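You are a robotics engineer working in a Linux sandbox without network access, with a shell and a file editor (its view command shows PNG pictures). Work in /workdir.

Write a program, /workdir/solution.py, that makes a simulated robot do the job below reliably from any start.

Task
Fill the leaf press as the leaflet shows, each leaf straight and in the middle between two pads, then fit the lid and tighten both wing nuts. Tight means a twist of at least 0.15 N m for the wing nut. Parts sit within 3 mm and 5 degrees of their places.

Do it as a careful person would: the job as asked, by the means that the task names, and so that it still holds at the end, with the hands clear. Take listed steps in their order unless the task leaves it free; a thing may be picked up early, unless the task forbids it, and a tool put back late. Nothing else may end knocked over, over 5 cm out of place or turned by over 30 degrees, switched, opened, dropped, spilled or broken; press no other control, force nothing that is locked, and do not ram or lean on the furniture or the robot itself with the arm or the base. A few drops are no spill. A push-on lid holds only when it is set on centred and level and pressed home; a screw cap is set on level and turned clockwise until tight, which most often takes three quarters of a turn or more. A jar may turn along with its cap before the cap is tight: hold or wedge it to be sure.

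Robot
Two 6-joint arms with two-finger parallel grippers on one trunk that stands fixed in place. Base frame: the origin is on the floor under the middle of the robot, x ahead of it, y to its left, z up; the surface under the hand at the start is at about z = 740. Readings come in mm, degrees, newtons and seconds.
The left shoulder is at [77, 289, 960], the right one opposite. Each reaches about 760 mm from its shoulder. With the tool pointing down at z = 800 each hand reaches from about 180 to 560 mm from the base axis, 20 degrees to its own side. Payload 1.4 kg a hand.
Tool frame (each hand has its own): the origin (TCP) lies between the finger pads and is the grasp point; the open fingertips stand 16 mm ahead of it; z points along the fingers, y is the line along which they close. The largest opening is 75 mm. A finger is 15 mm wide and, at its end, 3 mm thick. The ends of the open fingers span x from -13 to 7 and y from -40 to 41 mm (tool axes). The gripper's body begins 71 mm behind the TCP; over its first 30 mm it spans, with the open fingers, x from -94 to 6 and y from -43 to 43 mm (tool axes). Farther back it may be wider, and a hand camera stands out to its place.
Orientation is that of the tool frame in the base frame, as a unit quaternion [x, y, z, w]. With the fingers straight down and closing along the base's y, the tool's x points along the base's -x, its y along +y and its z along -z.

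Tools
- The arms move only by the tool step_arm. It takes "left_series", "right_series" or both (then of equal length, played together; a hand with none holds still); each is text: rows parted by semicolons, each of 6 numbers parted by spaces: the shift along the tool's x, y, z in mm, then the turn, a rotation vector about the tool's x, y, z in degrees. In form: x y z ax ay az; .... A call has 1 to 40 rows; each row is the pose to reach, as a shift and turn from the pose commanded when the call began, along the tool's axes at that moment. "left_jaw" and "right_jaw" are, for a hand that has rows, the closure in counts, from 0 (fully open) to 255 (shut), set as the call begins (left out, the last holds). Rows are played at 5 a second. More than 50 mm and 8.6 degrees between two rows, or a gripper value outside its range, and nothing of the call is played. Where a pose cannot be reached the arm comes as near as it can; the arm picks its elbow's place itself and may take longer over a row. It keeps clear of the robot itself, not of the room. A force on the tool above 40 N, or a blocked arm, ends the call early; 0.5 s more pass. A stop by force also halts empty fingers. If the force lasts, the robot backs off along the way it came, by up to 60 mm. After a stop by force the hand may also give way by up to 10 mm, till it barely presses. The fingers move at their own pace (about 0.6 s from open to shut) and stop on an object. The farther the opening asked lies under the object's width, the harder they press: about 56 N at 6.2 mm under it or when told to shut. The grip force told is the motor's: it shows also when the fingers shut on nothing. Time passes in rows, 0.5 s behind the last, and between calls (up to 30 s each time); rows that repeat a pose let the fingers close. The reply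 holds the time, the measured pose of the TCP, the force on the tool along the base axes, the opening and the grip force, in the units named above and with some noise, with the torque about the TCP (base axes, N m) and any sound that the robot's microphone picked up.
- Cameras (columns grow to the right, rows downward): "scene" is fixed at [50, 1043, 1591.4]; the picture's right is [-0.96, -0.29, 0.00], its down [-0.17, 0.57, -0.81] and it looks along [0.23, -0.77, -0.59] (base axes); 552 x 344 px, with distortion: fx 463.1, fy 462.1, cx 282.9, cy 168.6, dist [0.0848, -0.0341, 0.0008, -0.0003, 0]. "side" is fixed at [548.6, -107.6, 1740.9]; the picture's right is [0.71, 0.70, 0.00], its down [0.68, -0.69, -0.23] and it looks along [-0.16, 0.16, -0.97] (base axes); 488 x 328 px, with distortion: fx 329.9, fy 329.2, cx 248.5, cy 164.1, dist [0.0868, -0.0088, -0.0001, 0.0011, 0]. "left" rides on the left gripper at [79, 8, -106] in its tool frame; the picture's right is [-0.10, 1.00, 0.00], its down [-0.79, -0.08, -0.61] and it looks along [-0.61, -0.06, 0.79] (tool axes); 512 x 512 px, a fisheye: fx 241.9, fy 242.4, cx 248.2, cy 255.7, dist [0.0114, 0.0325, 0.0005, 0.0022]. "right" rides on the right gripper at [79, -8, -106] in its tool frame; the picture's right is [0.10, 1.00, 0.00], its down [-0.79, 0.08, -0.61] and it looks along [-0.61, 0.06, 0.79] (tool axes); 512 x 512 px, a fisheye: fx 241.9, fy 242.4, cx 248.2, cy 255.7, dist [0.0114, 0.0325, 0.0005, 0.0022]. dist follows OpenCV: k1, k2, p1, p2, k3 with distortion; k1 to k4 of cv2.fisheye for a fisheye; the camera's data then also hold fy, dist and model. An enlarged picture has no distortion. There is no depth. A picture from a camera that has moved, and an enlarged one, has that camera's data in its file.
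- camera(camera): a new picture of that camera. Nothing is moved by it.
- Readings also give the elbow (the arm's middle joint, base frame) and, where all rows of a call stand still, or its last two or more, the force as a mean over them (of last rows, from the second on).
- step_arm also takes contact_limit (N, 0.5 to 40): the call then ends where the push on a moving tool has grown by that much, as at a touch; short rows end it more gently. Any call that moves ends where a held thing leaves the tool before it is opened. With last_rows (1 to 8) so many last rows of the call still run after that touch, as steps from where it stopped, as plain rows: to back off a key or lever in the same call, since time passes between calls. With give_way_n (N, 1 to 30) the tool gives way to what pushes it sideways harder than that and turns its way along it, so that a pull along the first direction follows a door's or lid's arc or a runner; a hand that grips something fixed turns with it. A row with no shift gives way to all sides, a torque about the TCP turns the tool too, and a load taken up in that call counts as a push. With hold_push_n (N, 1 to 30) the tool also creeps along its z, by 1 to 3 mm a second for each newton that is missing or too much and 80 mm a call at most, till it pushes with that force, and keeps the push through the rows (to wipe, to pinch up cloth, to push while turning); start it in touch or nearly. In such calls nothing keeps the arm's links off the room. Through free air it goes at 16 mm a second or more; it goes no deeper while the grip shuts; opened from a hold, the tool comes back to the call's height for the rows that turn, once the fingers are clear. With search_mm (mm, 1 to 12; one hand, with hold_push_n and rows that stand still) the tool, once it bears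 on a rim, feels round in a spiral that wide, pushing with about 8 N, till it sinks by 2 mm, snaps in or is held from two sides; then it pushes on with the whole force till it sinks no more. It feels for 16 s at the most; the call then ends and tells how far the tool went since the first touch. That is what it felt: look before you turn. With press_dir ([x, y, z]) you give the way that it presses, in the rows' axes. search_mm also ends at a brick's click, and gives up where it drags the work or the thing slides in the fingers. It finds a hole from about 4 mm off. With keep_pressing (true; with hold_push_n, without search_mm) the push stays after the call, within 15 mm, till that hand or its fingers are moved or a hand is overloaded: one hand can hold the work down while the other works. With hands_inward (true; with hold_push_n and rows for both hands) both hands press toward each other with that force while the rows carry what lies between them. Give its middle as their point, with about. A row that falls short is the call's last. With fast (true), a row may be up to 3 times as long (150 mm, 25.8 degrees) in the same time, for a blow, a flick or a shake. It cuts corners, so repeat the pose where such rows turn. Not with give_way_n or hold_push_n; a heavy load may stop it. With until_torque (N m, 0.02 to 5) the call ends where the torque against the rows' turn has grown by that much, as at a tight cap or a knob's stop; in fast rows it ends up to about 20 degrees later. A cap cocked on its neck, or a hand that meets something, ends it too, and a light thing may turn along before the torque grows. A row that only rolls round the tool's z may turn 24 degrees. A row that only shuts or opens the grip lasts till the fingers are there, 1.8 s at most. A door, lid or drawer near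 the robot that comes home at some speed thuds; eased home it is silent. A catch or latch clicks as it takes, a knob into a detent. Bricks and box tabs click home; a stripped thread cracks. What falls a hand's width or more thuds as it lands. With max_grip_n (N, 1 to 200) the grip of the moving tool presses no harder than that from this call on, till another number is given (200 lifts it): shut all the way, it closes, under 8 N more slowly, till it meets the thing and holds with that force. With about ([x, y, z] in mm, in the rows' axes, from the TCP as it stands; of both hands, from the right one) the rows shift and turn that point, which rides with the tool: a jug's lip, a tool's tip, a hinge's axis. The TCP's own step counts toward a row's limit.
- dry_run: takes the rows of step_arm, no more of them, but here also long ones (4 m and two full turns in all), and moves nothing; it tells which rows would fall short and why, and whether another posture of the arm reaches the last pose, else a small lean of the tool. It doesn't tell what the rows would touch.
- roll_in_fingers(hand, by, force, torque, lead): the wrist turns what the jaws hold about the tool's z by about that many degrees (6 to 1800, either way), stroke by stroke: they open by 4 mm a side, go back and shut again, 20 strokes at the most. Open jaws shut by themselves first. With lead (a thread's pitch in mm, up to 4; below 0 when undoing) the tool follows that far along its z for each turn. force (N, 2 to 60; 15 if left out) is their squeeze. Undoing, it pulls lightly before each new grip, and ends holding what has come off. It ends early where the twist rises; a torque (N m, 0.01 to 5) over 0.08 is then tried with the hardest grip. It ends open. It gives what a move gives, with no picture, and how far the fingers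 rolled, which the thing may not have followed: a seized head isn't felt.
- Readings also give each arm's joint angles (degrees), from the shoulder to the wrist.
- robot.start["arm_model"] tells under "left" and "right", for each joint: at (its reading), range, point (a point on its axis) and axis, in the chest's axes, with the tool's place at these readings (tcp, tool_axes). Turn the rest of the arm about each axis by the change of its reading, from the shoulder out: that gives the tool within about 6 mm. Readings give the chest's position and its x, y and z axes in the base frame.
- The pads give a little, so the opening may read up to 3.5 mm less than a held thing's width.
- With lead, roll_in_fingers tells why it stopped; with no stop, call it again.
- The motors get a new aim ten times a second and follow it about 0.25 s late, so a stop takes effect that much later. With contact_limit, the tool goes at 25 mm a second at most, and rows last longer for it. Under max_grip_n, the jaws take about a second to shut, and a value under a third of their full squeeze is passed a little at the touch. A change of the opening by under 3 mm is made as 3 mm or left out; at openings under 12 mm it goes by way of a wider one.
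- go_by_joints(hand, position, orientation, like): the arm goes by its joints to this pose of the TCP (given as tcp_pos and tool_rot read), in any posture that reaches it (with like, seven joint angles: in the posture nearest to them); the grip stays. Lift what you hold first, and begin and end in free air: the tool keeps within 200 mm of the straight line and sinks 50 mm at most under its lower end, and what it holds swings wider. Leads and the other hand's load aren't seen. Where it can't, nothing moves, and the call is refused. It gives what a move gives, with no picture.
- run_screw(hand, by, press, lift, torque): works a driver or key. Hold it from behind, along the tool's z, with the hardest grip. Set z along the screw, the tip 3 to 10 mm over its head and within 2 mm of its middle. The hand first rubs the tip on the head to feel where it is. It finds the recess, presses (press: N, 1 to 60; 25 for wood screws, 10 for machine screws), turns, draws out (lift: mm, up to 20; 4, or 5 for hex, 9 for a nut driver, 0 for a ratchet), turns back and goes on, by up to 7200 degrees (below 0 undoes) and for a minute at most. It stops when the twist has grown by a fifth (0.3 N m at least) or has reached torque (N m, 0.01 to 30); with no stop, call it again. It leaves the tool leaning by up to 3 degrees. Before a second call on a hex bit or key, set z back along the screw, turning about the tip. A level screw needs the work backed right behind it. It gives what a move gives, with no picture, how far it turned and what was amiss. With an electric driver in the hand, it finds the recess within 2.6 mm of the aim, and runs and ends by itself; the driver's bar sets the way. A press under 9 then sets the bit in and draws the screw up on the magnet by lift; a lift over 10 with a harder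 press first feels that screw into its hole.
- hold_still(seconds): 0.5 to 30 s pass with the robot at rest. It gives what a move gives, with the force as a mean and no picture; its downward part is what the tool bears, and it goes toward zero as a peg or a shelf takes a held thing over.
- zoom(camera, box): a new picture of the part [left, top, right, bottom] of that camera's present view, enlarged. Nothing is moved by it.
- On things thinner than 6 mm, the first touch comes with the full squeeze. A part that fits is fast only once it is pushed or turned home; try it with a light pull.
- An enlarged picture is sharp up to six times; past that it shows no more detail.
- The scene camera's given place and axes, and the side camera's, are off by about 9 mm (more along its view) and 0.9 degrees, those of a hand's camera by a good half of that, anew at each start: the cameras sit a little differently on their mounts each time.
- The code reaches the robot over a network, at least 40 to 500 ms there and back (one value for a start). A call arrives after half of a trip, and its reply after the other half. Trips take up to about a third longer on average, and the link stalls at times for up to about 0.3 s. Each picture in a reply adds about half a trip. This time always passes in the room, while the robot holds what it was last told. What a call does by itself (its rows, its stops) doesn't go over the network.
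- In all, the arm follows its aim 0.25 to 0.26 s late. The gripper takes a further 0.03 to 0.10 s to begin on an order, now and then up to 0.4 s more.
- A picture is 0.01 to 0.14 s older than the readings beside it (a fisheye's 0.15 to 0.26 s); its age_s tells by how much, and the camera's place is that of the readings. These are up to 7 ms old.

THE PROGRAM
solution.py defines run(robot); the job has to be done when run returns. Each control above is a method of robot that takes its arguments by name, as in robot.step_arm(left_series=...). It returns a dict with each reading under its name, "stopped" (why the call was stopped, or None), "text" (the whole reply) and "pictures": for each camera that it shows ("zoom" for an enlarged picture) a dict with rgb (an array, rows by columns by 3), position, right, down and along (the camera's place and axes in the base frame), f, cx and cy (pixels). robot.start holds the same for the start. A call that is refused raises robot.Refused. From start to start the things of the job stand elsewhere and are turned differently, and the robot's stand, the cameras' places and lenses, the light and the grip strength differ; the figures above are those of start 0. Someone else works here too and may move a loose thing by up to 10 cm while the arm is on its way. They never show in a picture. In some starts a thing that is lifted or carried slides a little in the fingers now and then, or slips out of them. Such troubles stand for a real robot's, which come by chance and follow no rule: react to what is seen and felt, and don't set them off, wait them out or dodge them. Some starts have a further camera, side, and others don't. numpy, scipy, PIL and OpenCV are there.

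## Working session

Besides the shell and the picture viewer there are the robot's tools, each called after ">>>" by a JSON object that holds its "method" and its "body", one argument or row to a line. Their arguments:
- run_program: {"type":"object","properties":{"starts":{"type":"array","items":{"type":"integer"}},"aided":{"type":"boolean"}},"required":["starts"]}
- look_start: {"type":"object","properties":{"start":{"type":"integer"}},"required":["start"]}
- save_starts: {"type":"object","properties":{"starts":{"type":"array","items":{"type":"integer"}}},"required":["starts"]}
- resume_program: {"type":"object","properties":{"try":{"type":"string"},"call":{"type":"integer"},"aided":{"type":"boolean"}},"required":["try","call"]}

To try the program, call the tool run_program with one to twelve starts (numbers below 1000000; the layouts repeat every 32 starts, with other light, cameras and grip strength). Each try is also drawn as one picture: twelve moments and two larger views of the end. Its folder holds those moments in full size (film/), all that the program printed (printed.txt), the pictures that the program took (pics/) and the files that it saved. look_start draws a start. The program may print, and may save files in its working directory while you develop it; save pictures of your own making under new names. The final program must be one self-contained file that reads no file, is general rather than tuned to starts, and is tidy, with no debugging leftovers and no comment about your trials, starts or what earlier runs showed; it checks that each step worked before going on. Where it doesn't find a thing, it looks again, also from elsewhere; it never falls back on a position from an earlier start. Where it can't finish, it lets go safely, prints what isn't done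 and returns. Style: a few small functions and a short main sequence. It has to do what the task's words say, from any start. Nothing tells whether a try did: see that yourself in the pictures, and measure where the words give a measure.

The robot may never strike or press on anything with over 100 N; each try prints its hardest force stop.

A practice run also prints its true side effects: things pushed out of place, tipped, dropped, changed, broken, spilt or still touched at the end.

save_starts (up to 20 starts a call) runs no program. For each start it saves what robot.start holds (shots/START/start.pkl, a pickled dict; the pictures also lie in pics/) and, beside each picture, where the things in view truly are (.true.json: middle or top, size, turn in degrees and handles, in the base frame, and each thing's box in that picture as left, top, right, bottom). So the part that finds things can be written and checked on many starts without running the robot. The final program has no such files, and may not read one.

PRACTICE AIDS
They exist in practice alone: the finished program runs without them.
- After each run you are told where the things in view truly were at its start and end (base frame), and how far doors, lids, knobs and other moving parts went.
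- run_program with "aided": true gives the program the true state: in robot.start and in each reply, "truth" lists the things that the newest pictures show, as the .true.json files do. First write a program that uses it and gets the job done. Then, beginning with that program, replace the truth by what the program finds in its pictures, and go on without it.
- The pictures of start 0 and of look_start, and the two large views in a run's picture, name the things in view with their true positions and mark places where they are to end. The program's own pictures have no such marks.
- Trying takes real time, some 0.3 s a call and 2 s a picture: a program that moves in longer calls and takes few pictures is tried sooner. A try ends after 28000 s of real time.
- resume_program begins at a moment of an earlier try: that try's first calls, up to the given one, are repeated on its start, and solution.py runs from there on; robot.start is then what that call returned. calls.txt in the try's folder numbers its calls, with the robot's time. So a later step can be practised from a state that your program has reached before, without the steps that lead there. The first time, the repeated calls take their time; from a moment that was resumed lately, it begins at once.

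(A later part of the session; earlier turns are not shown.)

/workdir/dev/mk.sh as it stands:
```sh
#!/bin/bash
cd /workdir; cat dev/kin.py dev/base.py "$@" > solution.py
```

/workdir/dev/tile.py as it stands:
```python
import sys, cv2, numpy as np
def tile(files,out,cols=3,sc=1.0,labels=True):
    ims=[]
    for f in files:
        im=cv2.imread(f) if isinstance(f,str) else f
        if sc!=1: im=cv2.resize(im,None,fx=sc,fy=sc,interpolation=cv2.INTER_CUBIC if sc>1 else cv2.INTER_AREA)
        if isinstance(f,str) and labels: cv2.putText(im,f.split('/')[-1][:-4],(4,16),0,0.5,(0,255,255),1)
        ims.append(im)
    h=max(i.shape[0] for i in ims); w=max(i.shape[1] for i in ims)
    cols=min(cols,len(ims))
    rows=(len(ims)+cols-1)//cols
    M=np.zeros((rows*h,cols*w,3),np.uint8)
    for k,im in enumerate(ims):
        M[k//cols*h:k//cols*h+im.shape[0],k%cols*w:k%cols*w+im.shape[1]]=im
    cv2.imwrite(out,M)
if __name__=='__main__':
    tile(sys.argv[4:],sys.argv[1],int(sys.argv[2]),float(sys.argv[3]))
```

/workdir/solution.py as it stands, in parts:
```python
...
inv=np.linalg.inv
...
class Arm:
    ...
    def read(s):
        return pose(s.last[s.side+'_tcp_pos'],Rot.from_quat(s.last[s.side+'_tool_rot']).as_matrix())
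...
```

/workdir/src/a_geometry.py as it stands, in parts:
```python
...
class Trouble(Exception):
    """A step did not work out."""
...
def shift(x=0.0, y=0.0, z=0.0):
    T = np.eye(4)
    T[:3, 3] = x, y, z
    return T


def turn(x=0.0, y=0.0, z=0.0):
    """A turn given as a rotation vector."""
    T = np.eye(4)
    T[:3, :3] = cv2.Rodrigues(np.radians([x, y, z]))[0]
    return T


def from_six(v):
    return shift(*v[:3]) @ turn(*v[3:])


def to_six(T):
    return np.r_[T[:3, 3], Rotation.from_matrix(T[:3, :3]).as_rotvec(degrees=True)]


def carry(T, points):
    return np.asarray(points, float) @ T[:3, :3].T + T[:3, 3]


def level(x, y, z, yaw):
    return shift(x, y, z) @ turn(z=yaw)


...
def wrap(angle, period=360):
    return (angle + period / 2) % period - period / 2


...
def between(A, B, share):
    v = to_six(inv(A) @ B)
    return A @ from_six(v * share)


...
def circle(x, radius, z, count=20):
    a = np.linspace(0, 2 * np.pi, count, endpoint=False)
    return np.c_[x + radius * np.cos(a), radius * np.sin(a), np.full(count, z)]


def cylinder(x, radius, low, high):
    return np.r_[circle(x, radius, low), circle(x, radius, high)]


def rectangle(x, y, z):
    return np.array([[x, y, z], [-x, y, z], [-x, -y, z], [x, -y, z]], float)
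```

View /workdir/view/a.png

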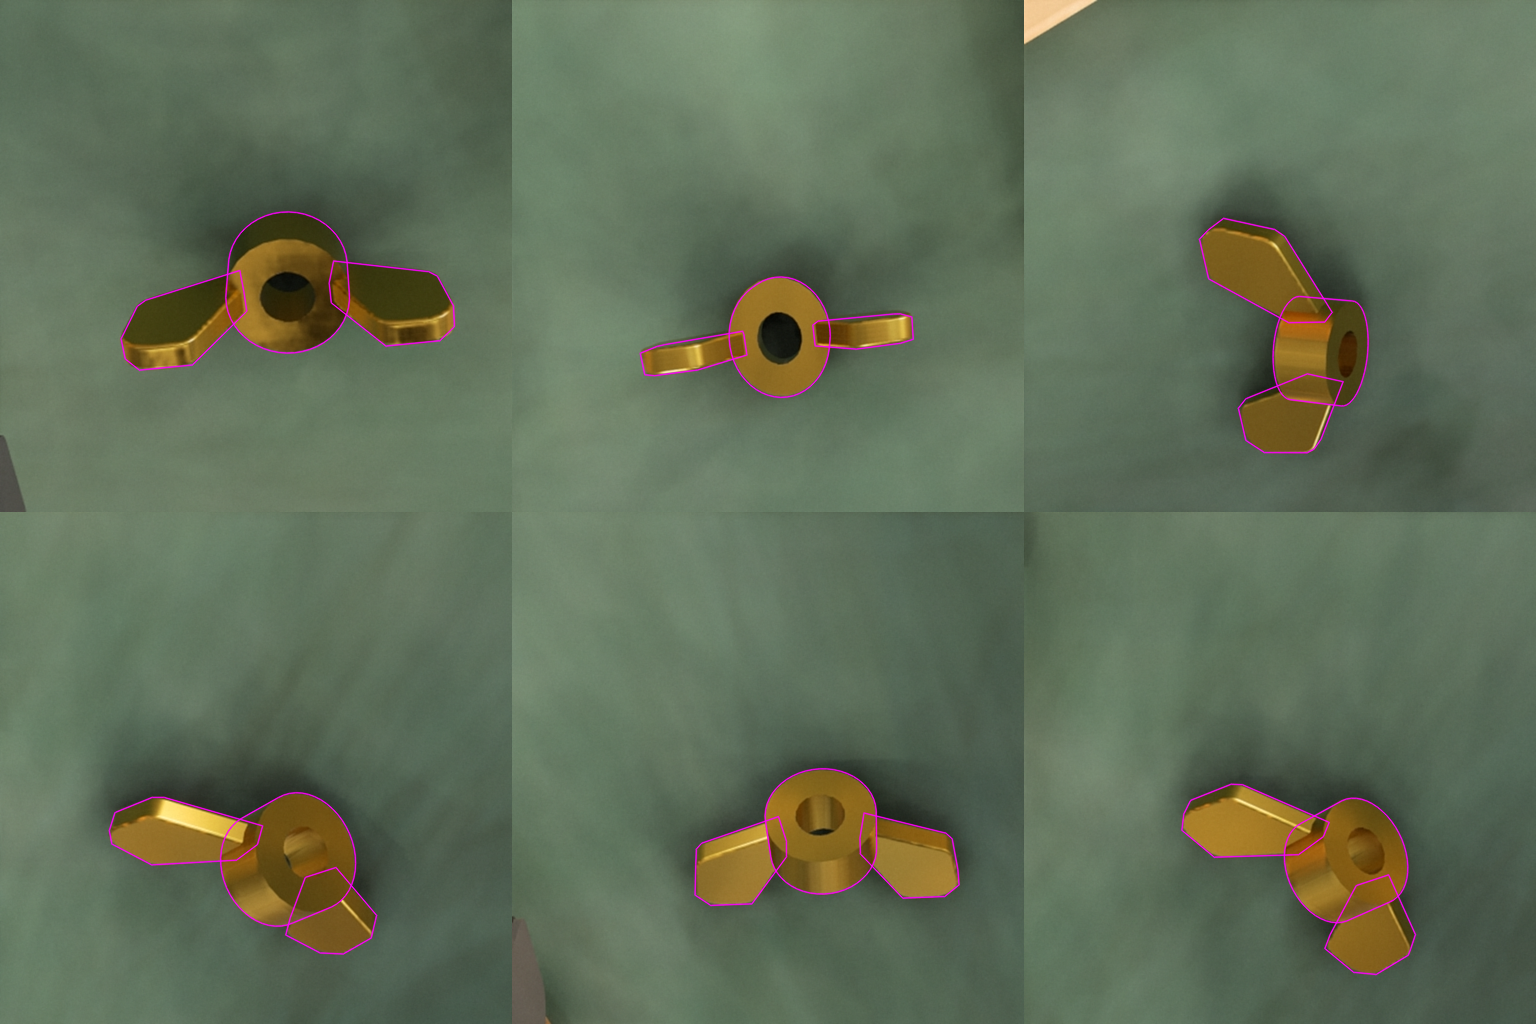

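```bash
cd /workdir
cat > src/b_shapes.py <<'E'
# ---------------------------------------------------------------- what the parts look like

HALF_LENGTH, HALF_WIDTH = 80.0, 28.0
BOLT_X, BOLT_RADIUS, BOLT_TOP, HOLE_RADIUS = 66.0, 3.0, 56.0, 3.6
BOARD, PAD, LEAF, REST = 12.0, 4.5, 1.5, 12.0
HUB_RADIUS, HUB_HEIGHT, WING_HALF = 7.5, 8.5, 1.4
WING = [(5.9, 2.2), (17.4, 7.8), (18.3, 9.2), (19.5, 17.2), (17.5, 20.1), (11.3, 20.1), (5.2, 8.1)]
NUT_ON_SIDE = 116.0
TIP = 16.0

INKS = {
    "wood": lambda r, g, b: r - g,
    "pad": lambda r, g, b: 0.6 * b,
    "red": lambda r, g, b: 0.6 * (r - g),
    "yellow": lambda r, g, b: 0.6 * (g - b),
    "green": lambda r, g, b: 0.6 * (g - b),
    "brass": lambda r, g, b: 120 * np.clip((r - b) / (np.maximum(r, g) + 20), 0.05, 0.62),
    "finger": lambda r, g, b: -np.minimum(g, 150),
}
"""For each material, a mix of the colour channels that drops where its outline is left."""


def colour_mask(material, rgb):
    """Which pixels have the material's colour."""
    r, g, b = np.moveaxis(rgb, -1, 0)
    value = np.maximum(rgb.max(-1), 1)
    red, yellow = (r - g) / value, (g - b) / value
    if material == "table":
        return (red < -0.035) & (yellow > 0.03) & (yellow < 0.33)
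    if material == "wood":
        return (red > 0.005) & (red < 0.33) & (yellow > 0.075) & (yellow < 0.4) & (value > 105)
    if material == "pad":
        return (abs(red) < 0.07) & (yellow < 0.1) & (red + yellow < 0.13) & (yellow > -0.12) & (value > 135)
    if material == "red":
        return (red > 0.36) & (yellow < 0.36 * red) & (value > 90)
    if material == "yellow":
        return (red > 0.0) & (red < 0.33) & (yellow > 0.36) & (value > 120)
    if material == "green":
        return (red < -0.1) & (yellow > 0.34) & (value > 70)
    return (red > -0.08) & (red < 0.45) & (red + yellow > 0.36) & (yellow > 0.24) & (value > 20)


class Shape:
    """A part's outline in its own frame, whose origin is in the middle of its underside.

    solids are convex pieces that merge into one silhouette, loops are flat outlines, holes are
    rims with the material outside, and posts are bare steel that stands in front of the rest.
    """

    def __init__(self, material, solids=(), loops=(), holes=(), posts=()):
        self.material, self.solids, self.loops, self.holes, self.posts = material, solids, loops, holes, posts
        self.points = np.vstack([*solids, *loops, *posts])


def bolts(low):
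    return [cylinder(x, BOLT_RADIUS, low, BOLT_TOP) for x in (-BOLT_X, BOLT_X)]


def rims(z):
    return [circle(x, HOLE_RADIUS, z) for x in (-BOLT_X, BOLT_X)]


def nut_shape(T):
    wing = np.array([[x, y, z] for x, z in WING for y in (-WING_HALF, WING_HALF)])
    pieces = cylinder(0, HUB_RADIUS, 0, HUB_HEIGHT), wing, wing * [-1, 1, 1]
    return Shape("brass", solids=[carry(T, piece) for piece in pieces])


def finger_outline(width, sign):
    """The end of one finger as the hand's camera sees it, in the tool frame."""
    edge = [(-17, 0, 0.5), (-5.5, 0, 15.8), (5, 0, 15.8), (6, 1.6, 16), (6, 3, 14.2), (6, 5, 2.5), (6, 7.3, -10)]
    return (np.array(edge) + [0, width / 2, 0]) * [1, sign, 1]


def finger_solid(width, sign):
    corners = [(-5.5, 0, 16), (6, 0, 16), (6, 3, 15), (-5.5, 3, 16),
               (6, 0, -71), (6, 34, -71), (-94, 0, -71), (-94, 12, -71)]
    return (np.array(corners) + [0, width / 2, 0]) * [1, sign, 1]


PALM = shift(x=-44)[:3, 3] + box(50, 50, -160, -71)
BLOCK = box(HALF_LENGTH, HALF_WIDTH, 0, BOARD)
BASE_SHAPE = Shape("wood", solids=[BLOCK], posts=bolts(BOARD))
LID_SHAPE = Shape("wood", solids=[BLOCK], holes=rims(BOARD))
PAD_SHAPE = Shape("pad", loops=[rectangle(HALF_LENGTH, HALF_WIDTH, PAD)], holes=rims(PAD))
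NUT_SHAPE = nut_shape(np.eye(4))

E
cat > src/c_vision.py <<'E'
# ---------------------------------------------------------------- pictures

class View:
    """A picture together with the best known pose of the camera that took it."""

    def __init__(self, picture, camera, blockers=()):
        self.lens, self.camera = picture, camera
        self.rgb = cv2.GaussianBlur(picture["rgb"].astype(np.float32), (0, 0), 0.7)
        self.size = np.array(self.rgb.shape[1::-1])
        self.blind = self.cover(blockers, grow=3)
        if picture.get("model") == "fisheye":
            self.blind |= cv2.dilate((self.rgb.max(-1) < 8).astype(np.uint8), np.ones((5, 5)))

    def pixels(self, points):
        X = carry(inv(self.camera), points)
        lens = self.lens
        if lens.get("model") == "fisheye":
            radius = np.hypot(X[..., 0], X[..., 1]) + 1e-9
            angle = np.minimum(np.arctan2(radius, X[..., 2]), 1.5)
            scale = angle * np.polyval([*lens["dist"][::-1], 1], angle ** 2) / radius
        else:
            scale = 1 / np.maximum(X[..., 2], 5)
        return X[..., :2] * scale[..., None] * [lens["f"], lens.get("fy", lens["f"])] + [lens["cx"], lens["cy"]]

    def ring(self, points):
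        """Those corners of a convex piece that make up its silhouette, in order."""
        X = carry(inv(self.camera), points)
        flat = X[:, :2] / np.maximum(X[:, 2:], 5)
        return cv2.convexHull(flat.astype(np.float32), returnPoints=False)[:, 0]

    def cover(self, pieces, grow=0):
        """The pixels that these convex pieces cover."""
        mask = np.zeros(self.rgb.shape[:2], np.uint8)
        for piece in pieces:
            outline = self.pixels(along_ring(piece[self.ring(piece)], 4)[0])
            cv2.fillPoly(mask, [np.round(np.clip(outline, -9999, 9999)).astype(np.int32)], 1)
        return cv2.dilate(mask, np.ones((2 * grow + 1, 2 * grow + 1))) if grow else mask

    def within(self, uv, margin=2):
        return np.all((uv >= margin) & (uv <= self.size - 1 - margin), axis=-1)

    def sees(self, uv):
        return self.within(uv) & (sample(self.blind, uv, cv2.INTER_NEAREST) == 0)

    def mm_per_pixel(self, points):
        X = carry(inv(self.camera), points)
        return (norm(X, axis=-1) if self.lens.get("model") == "fisheye" else X[..., 2]) / self.lens["f"]


def sample(image, uv, mode=cv2.INTER_LINEAR):
    grid = np.atleast_3d(uv if uv.ndim == 3 else uv[None]).astype(np.float32)
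    values = cv2.remap(image, grid, None, mode, borderMode=cv2.BORDER_REPLICATE)
    return values if uv.ndim == 3 else values[0]


def along_ring(corners, spacing, closed=True):
    """Evenly spaced points on a polygon, and its direction at each."""
    corners = np.r_[corners, corners[:1]] if closed else corners
    steps = np.diff(corners, axis=0)
    lengths = norm(steps, axis=1) + 1e-9
    ends = np.cumsum(lengths)
    count = max(12, int(ends[-1] / spacing))
    at = (np.arange(count) + 0.5) * ends[-1] / count
    side = np.searchsorted(ends, at)
    direction = steps[side] / lengths[side, None]
    return corners[side + 1] - direction * (ends[side] - at)[:, None], direction


def outline(view, shape, T):
    """Points on the shape's visible outline: place on the part, pixel, outward normal and kind."""
    spacing = np.clip(norm(np.ptp(shape.points, axis=0)) / 70, 0.7, 2.5)
    posts = view.cover([carry(T, post) for post in shape.posts], grow=2)
    solids = view.cover([carry(T, solid) for solid in shape.solids])
    found = []
    for kind, pieces in (("solid", shape.solids), ("loop", shape.loops), ("hole", shape.holes), ("post", shape.posts)):
        for piece in pieces:
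            corners = piece[view.ring(carry(T, piece))] if kind in ("solid", "post") else piece
            points, direction = along_ring(corners, spacing, closed=shape.material != "finger")
            uv = view.pixels(carry(T, points))
            tangent = view.pixels(carry(T, points + 0.1 * direction)) - uv
            area = cv2.contourArea(uv.astype(np.float32), oriented=True) * (-1 if kind == "hole" else 1)
            normal = np.sign(area) * tangent[:, ::-1] * [1, -1] / (norm(tangent, axis=1)[:, None] + 1e-9)
            keep = view.sees(uv)
            if kind != "post":
                keep &= sample(posts, uv, cv2.INTER_NEAREST) == 0
            if kind == "solid":
                keep &= sample(solids, uv + 2.5 * normal, cv2.INTER_NEAREST) == 0
            found.append((points[keep], uv[keep], normal[keep], np.full(keep.sum(), kind)))
    return [np.concatenate(column) for column in zip(*found)]


def find_edges(view, ink, uv, normal, steel, reach):
    """How far along each normal the outline really lies, in pixels, and whether it shows at all."""
    steps = np.arange(-np.ceil(reach) - 1.5, np.ceil(reach) + 1.6, 0.5)
    grid = uv[:, None] + steps[None, :, None] * normal[:, None]
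    profile = sample(ink, grid)
    drop = profile[:, :-4] - profile[:, 4:]
    if steel.any():
        tint = sample(view.rgb, grid[steel]) @ np.array([[1, -1, 0], [0, 0.7, -0.7], [0.07, 0.07, 0.07]]).T
        drop[steel] = norm(tint[:, :-4] - tint[:, 4:], axis=2)
    steps = steps[2:-2]
    best = np.clip(np.argmax(drop * np.exp(-0.4 * (steps / reach) ** 2), axis=1), 1, len(steps) - 2)
    before, peak, after = (drop[np.arange(len(best)), best + i] for i in (-1, 0, 1))
    offset = steps[best] + np.clip(0.25 * (before - after) / np.minimum(before - 2 * peak + after, -1e-3), -0.5, 0.5)
    return offset, (peak > 6) & (peak >= np.maximum(before, after) - 1)


class Fit:
    """A part's fitted pose, the share of its visible outline that matched, and that share by kind."""

    def __init__(self, pose, matched=(), kinds=()):
        self.pose, self.matched, self.kinds = pose, np.asarray(matched, bool), np.asarray(kinds)
        self.score = self.matched.sum() / max(len(self.matched), 40)

    def share(self, kind):
        chosen = self.matched[self.kinds == kind] if len(self.kinds) else self.matched
        return chosen.sum() / max(len(chosen), 8)


def fit(view, shape, guess, spread, reach=6.0):
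    """Moves the shape from the guess until its outline lies on the edges in the picture.

    spread tells how far the guess may be off, along and about the part's own axes.
    """
    ink = INKS[shape.material](*np.moveaxis(view.rgb, -1, 0)).astype(np.float32)
    v, spread = np.zeros(6), np.asarray(spread, float)
    for search in np.r_[np.geomspace(max(reach, 1.0), 1.0, 6), 0.7, 0.7]:
        points, uv, normal, kinds = outline(view, shape, guess @ from_six(v))
        if len(points) < 15:
            return Fit(guess)
        scale = view.mm_per_pixel(carry(guess @ from_six(v), points))
        pixel = np.median(scale)
        offset, shows = find_edges(view, ink, uv, normal, kinds == "post", max(search / pixel, 2))
        usable = shows & ((search < 3) | ~np.isin(kinds, ("post", "hole")))
        target = uv + offset[:, None] * normal

        def misfit(v):
            return ((view.pixels(carry(guess @ from_six(v), points)) - target) * normal).sum(1) * scale

        noise = max(search / 5, 0.4 * pixel)
        for _ in range(4):
            error = misfit(v)
            slope = np.array([misfit(v + 0.01 * unit) - error for unit in np.eye(6)]).T / 0.01
            weight = usable / (1 + (error / noise) ** 2) / (1.5 * noise) ** 2
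            v -= np.linalg.solve(slope.T @ (slope * weight[:, None]) + np.diag(spread ** -2),
                                 slope.T @ (weight * error) + v / spread ** 2)
    return Fit(guess @ from_six(v), shows & (abs(misfit(v)) < max(0.6, 1.1 * pixel)), kinds)


CELL = 2.0
AREA = np.stack(np.meshgrid(np.arange(110, 820, CELL), np.arange(-480, 620, CELL), indexing="ij"), axis=-1)


def from_above(view, height):
    """The picture as a map of the plane at this height over the table, and where that map is valid."""
    points = np.dstack([AREA, np.full(AREA.shape[:2], TABLE + height)])
    uv = view.pixels(points)
    sight = points - view.camera[:3, 3]
    steep = -sight[..., 2] > 0.33 * norm(sight, axis=-1)
    return sample(view.rgb, uv), view.sees(uv) & steep


def stencil(corners, yaw, radius, grow=0):
    """A flat outline, turned by yaw, as a mask on the map's cells."""
    mask = np.zeros((2 * radius + 1, 2 * radius + 1), np.uint8)
    cells = carry(turn(z=yaw), corners)[:, 1::-1] / CELL + radius
    cv2.fillPoly(mask, [np.round(cells * 16).astype(np.int32)], 1, shift=4)
    return (cv2.dilate(mask, disc(grow / CELL)) if grow else mask).astype(np.float32)


def disc(radius):
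    size = 2 * int(round(radius)) + 1
    return cv2.getStructuringElement(cv2.MORPH_ELLIPSE, (size, size))


def spot_flat(view, material, corners, height, period, count):
    """Rough poses of flat parts with this outline that lie on the table, best first."""
    rgb, valid = from_above(view, height)
    own, table = colour_mask(material, rgb), colour_mask("table", rgb)
    inside = np.where(own, 1, np.where(table, -1, -0.3)).astype(np.float32) * valid
    outside = np.where(own, -1, np.where(table, 1, -0.1)).astype(np.float32) * valid
    radius = int((norm(corners[:, :2], axis=1).max() + 20) / CELL)
    best, best_yaw = np.full(own.shape, -1, np.float32), np.zeros(own.shape)
    for yaw in np.arange(0, period, 6):
        body = stencil(corners, yaw, radius)
        rim = stencil(corners, yaw, radius, 14) - stencil(corners, yaw, radius, 4)
        filled = cv2.filter2D(inside, -1, body / body.sum(), borderType=cv2.BORDER_CONSTANT)
        clear = cv2.filter2D(outside, -1, rim / rim.sum(), borderType=cv2.BORDER_CONSTANT)
        score = np.where((filled > 0.25) & (clear > 0.15), 0.65 * filled + 0.35 * clear, -1)
        best_yaw[score > best] = yaw
        best = np.maximum(best, score)
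    poses = []
    while len(poses) < count and best.max() > 0.3:
        cell = np.unravel_index(np.argmax(best), best.shape)
        poses.append(level(*AREA[cell], TABLE + height, best_yaw[cell]))
        local = carry(inv(poses[-1]), np.dstack([AREA, np.zeros(best.shape)]))
        best[(abs(local[..., :2]) < abs(corners[:, :2]).max(0) + 16).all(-1)] = -1
    return poses

E
cat > src/d_arm.py <<'E'
# ---------------------------------------------------------------- arms

JOINTS = [0, 1, 3, 4, 5, 6]
OPEN = 75.0
DOWN = np.diag([-1.0, 1.0, -1.0, 1.0])
ERROR_SPREAD = np.array([1.0, 1.5, 1.5, 2.5, 2.5, 4.0, 0.7, 0.7, 0.7, 2.0, 2.0, 2.0, 0.6, 0.6, 0.6])
"""How large an arm's errors may be: six joint offsets, the sag of three joints, the hand's own pose."""


def pointing(yaw=0.0, tilt=0.0, lean=0.0):
    """A hand that points down, tilted about its closing line and leaning across it."""
    return turn(z=yaw) @ turn(x=lean) @ turn(y=-tilt) @ DOWN


def hand_at(x, y, z, yaw=0.0, tilt=0.0):
    return shift(x, y, z) @ pointing(yaw, tilt)


class Arm:
    """One arm. All poses that go in and out are true ones, as far as its calibration knows."""

    def __init__(self, robot, side):
        self.robot, self.side, self.sign = robot, side, 1 if side == "left" else -1
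        start, model = robot.start, robot.start["arm_model"][side]
        chest = shift(*start["chest position"])
        chest[:3, :3] = np.array(start["chest axes"]).T
        self.rest = np.array(model["at"])[JOINTS]
        self.limits = np.array(model["range"])[JOINTS].T
        self.pivots = carry(chest, np.array(model["point"])[JOINTS])
        axes = np.array(model["axis"])[JOINTS] @ chest[:3, :3].T
        self.axes = axes / norm(axes, axis=1)[:, None]
        self.rest_pose = chest @ frame(model["tcp"], model["tool_axes"])
        self.errors = np.zeros(len(ERROR_SPREAD))
        self.holding = []
        self.note(start)
        self.command = self.reading
        picture = start["pictures"][side]
        self.mount = inv(self.reading) @ frame(picture["position"], [picture[k] for k in ("right", "down", "along")])

    def chain(self, q):
        """The tool's nominal pose at these joint angles, and the joints' pivots and axes."""
        T, pivots, axes = np.eye(4), [], []
        for pivot, axis, angle in zip(self.pivots, self.axes, q - self.rest):
            pivots.append(T[:3, :3] @ pivot + T[:3, 3])
            axes.append(T[:3, :3] @ axis)
            step = turn(*(axis * angle))
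            step[:3, 3] = pivot - step[:3, :3] @ pivot
            T = T @ step
        return T @ self.rest_pose, np.array(pivots), np.array(axes)

    def joint_errors(self, q, errors):
        T, pivots, axes = self.chain(q)
        lever = (np.cross(carry(T, PALM.mean(0)) - pivots, -UP) * axes).sum(1) / 300
        return errors[:6] + np.r_[0, errors[6:9], 0, 0] * lever

    def true_pose(self, q, errors=None):
        errors = self.errors if errors is None else errors
        return self.chain(q + self.joint_errors(q, errors))[0] @ from_six(errors[9:])

    def nominal_joints(self, T, q, limits=(-360, 360)):
        """Joint angles near q that bring the nominal tool to T, and how far it then misses."""
        for _ in range(25):
            now, pivots, axes = self.chain(q)
            miss = np.r_[T[:3, 3] - now[:3, 3], 3 * now[:3, :3] @ to_six(inv(now) @ T)[3:]]
            if norm(miss) < 0.02:
                break
            slope = np.c_[np.radians(np.cross(axes, now[:3, 3] - pivots)), 3 * axes].T
            step = np.linalg.solve(slope.T @ slope + 0.01 * np.eye(6), slope.T @ miss)
            q = np.clip(q + step * min(1, 40 / abs(step).max()), *limits)
        return q, norm(miss)

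    def solve(self, T, near=None, margin=3.0):
        """The joint angles that truly reach T with some margin to their limits, or None."""
        limits = self.limits + np.array([[margin], [-margin]])
        T = T @ inv(from_six(self.errors[9:]))
        q = self.first_guess(T) if near is None else near
        for _ in range(2):
            errors = self.joint_errors(q, self.errors)
            q, miss = self.nominal_joints(T, q + errors, limits + errors)
            q = q - errors
            if miss > 0.5:
                return None
        return q

    def first_guess(self, T):
        """A posture that faces T and has the wrist rolled about right."""
        wrist = carry(T, PALM.mean(0))[:2] - self.pivots[0, :2]
        facing = carry(self.rest_pose, PALM.mean(0))[:2] - self.pivots[0, :2]
        swing = wrap(np.degrees(np.arctan2(wrist[1], wrist[0]) - np.arctan2(facing[1], facing[0])))
        q = self.rest + np.r_[swing * self.axes[0, 2], 0, 0, 0, 0, 0]
        q[1:5] = 45, 80, 45, 90
        now, _, axes = self.chain(q)
        roll = wrap(np.degrees(np.arctan2(T[1, 1], T[0, 1]) - np.arctan2(now[1, 1], now[0, 1])))
        q[5] = wrap(q[5] + roll * np.sign(axes[5, 2]))
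        return q

    def note(self, reply):
        """Takes this arm's readings from a reply."""
        side = self.side
        self.reading = shift(*reply[side + "_tcp_pos"])
        self.reading[:3, :3] = Rotation.from_quat(reply[side + "_tool_rot"]).as_matrix()
        self.q = self.nominal_joints(self.reading, np.array(reply[side + "_joint angles"])[JOINTS])[0]
        self.width = reply[side + "_gripper_width"]
        self.squeeze = reply[side + "_finger_force"]
        self.force = np.array(reply[side + "_ft_force"])
        self.moment = np.array(reply[side + "_moment"])
        self.reply = reply

    @property
    def pose(self):
        return self.true_pose(self.q)

    def play(self, postures, width=None, **options):
        """Runs through these joint postures, five a second. Returns why it stopped, or None."""
        if width is not None:
            options[self.side + "_jaw"] = int(round(255 * (1 - np.clip(width / OPEN, 0, 1))))
        for first in range(0, len(postures), 40):
            poses = [self.chain(q)[0] for q in postures[first:first + 40]]
            rows = ";".join(" ".join(f"{x:.3f}" for x in to_six(inv(self.command) @ T)) for T in poses)
            self.note(self.robot.step_arm(**{self.side + "_series": rows}, **options))
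            self.command = poses[-1]
            off = to_six(inv(self.command) @ self.reading)
            if self.reply["stopped"] or norm(off[:3]) > 25 or norm(off[3:]) > 15:
                self.command = self.reading
                return self.reply["stopped"] or "the arm fell short"
        return None

    @property
    def aim(self):
        """The joint angles last commanded."""
        return self.nominal_joints(self.command, self.q)[0]

    def swing_to(self, q, step=30.0):
        """Postures from the last command to q, evenly spaced in the joints."""
        start = self.aim
        probes = [self.chain(start + (q - start) * share)[0] for share in np.linspace(0, 1, 9)]
        moves = np.array([to_six(inv(a) @ b) for a, b in zip(probes, probes[1:])])
        count = int(8 * max(norm(moves[:, :3], axis=1).max() / step, norm(moves[:, 3:], axis=1).max() / 7.5)) + 1
        return [start + (q - start) * (i + 1) / count for i in range(count)]

    def line_to(self, T, step=12.0, start=None):
        """Postures along a straight line to T, or None where some of it is out of reach."""
        q = self.aim if start is None else start
        begin = self.true_pose(q)
        move = to_six(inv(begin) @ T)
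        count = int(max(norm(move[:3]) / step, norm(move[3:]) / 6)) + 1
        postures = []
        for i in range(count):
            q = self.solve(between(begin, T, (i + 1) / count), q, margin=0.5)
            if q is None:
                return None
            postures.append(q)
        return postures

    def slide(self, T, step=12.0, width=None, **options):
        """Moves along a straight line. Returns why it stopped, or None."""
        postures = self.line_to(T, step)
        if postures is None:
            raise Trouble(f"the {self.side} hand cannot reach its aim")
        return self.play(postures + postures[-1:], width, **options)

    def travel(self, T, width=None, height=TABLE + 115):
        """Goes to T by way of a height at which it clears everything on the table."""
        goal = self.solve(T)
        if goal is None:
            raise Trouble(f"the {self.side} hand cannot reach its aim")
        here = self.true_pose(self.aim)
        rise, drop = self.climb(here, self.aim, height), self.climb(T, goal, height)
        stopped = self.play(rise) if rise else None
        postures = self.swing_to((drop or [goal])[-1]) + drop[-2::-1] + [goal, goal]
        stopped = stopped or self.play(postures, width)
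        if stopped:
            raise Trouble(f"the {self.side} arm was stopped on its way: {stopped}")

    def climb(self, T, q, height):
        """Postures that lift the hand from T to a height; at the end of its reach it draws back as it rises."""
        postures = []
        inward = self.pivots[0, :2] - T[:2, 3]
        while T[2, 3] < height - 1:
            rise = min(20.0, height - T[2, 3])
            for back in (0, 5, 10, 20):
                raised = shift(*(back * inward / norm(inward)), rise) @ T
                higher = self.solve(raised, q, margin=0.5)
                if higher is not None:
                    break
            else:
                break
            T, q = raised, higher
            postures.append(q)
        return postures

    def grip(self, width, **options):
        """Sets the opening and waits for the fingers."""
        return self.play([self.aim] * 7, width, **options)

    # ------------------------------------------------------------ the hand's camera

    def blockers(self):
        """What hides the table from the hand's camera: the hand and what it holds."""
        pieces = [finger_solid(self.width, -1), finger_solid(self.width, 1), PALM, *self.holding]
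        return [carry(self.pose, piece) for piece in pieces]

    def look(self):
        picture = self.robot.camera(camera=self.side)["pictures"][self.side]
        return View(picture, self.pose @ self.mount, self.blockers())

    def look_closely(self, points, margin=10.0):
        """An enlarged picture that shows these points."""
        wide = View(self.robot.start["pictures"][self.side], self.pose @ self.mount)
        uv = wide.pixels(points)
        room = margin / wide.mm_per_pixel(points)[:, None]
        low, high = np.maximum((uv - room).min(0), 30), np.minimum((uv + room).max(0), wide.size - 30)
        middle, half = (low + high) / 2, np.maximum((high - low) / 2, 42)
        corners = np.clip(np.r_[middle - half, middle + half], 0, wide.size.min())
        picture = self.robot.zoom(camera=self.side, box=[int(x) for x in corners])["pictures"]["zoom"]
        return View(picture, self.pose @ self.mount, self.blockers())


def frame(origin, axes):
    T = shift(*origin)
    T[:3, :3] = Rotation.from_matrix(np.array(axes).T).as_matrix()
    return T

E
cat > dev/lib.py <<'E'
import glob,pickle,sys,os,json
for f in sorted(glob.glob('/workdir/src/[a-y]_*.py')): exec(compile(open(f).read(),f,'exec'))
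sys.path.insert(0,'/workdir/dev')
from tile import tile
class Fake:
    def __init__(s,i): s.start=pickle.load(open(f'/workdir/shots/{i}/start.pkl','rb'))
def truth(i):
    T={}
    for f in glob.glob(f'/workdir/shots/{i}/pics/*.true.json'):
        for t in json.load(open(f))['things']: T[(t['name'],tuple(t['centre']))]=t
    return list(T.values())
exec(open('/workdir/dev/show.py').read())
E
cat > dev/show.py <<'E'
def show(view,shape,f,im=None,sc=1):
    if im is None:
        im=cv2.resize(np.ascontiguousarray(view.lens['rgb'][:,:,::-1]),None,fx=sc,fy=sc,interpolation=cv2.INTER_CUBIC)
        e=cv2.resize(view.blind,None,fx=sc,fy=sc); im[cv2.morphologyEx(e,cv2.MORPH_GRADIENT,np.ones((2,2)))>0]=(255,128,0)
    P,uv,n,k=outline(view,shape,f.pose)
    m=f.matched if len(f.matched)==len(uv) else np.ones(len(uv),bool)
    for u,ok in zip(uv,m): cv2.circle(im,tuple(int(x) for x in np.round(((u+.5)*sc-.5)*16)),12,(255,0,255) if ok else (0,0,255),-1,cv2.LINE_AA,4)
    if len(uv): cv2.putText(im,'%.2f'%f.score,tuple(int(x) for x in uv.mean(0)*sc),0,.5,(255,0,0),1)
    return im
E
cat > dev/t_fing.py <<'E'
from lib import *
import time
out=[];ims=[]
for i in range(32):
  for side in('left','right'):
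    a=Arm(Fake(i),side); v=View(a.robot.start['pictures'][side],a.mount)
    sh=Shape('finger',loops=[finger_outline(a.width,s) for s in(-1,1)])
    best=max((fit(v,sh,shift(x,y,z),[6,6,6,.3,.3,.3],reach=6) for x,z in((0,0),(4,3),(-4,-3)) for y in(-4,4)),key=lambda f:f.score)
    out.append(np.r_[to_six(best.pose),best.score,a.sign])
    if i<6: ims.append(show(v,sh,best,sc=2)[380:620,300:720])
out=np.array(out); np.set_printoptions(suppress=True,linewidth=150)
g=out[out[:,6]>.6]
print(len(g),np.round(g.mean(0),2),np.round(np.median(g,0),2),np.round(g.std(0),2))
for s in(1,-1): print(np.round(g[g[:,7]==s].mean(0),2))
print(np.round(out[:4],1))
tile(ims,'view/a.png',4)
E
time python3 dev/t_fing.py
```

```text
62 [ 0.54  0.04 -1.58  0.05  0.05 -0.04  0.92 -0.03] [ 0.33  0.22 -1.47  0.04  0.04 -0.04  0.95 -1.  ] [3.91 2.96 4.78 0.23 0.06 0.18 0.08 1.  ]
[ 0.39  0.21 -0.71  0.06  0.04 -0.06  0.89  1.  ]
[ 0.68 -0.12 -2.39  0.04  0.05 -0.02  0.95 -1.  ]
[[-3.5  5.7 -5.4  0.1 -0.1 -0.1  0.4  1. ]
 [ 2.5 -1.7 -6.7 -0.1 -0.  -0.   0.8 -1. ]
 [-1.3  2.9  9.   0.  -0.  -0.   0.8  1. ]
 [ 7.1  1.2 -3.   0.1  0.2 -0.1  0.9 -1. ]]
real	0m8.016s
user	0m7.901s
sys	0m0.176s
```

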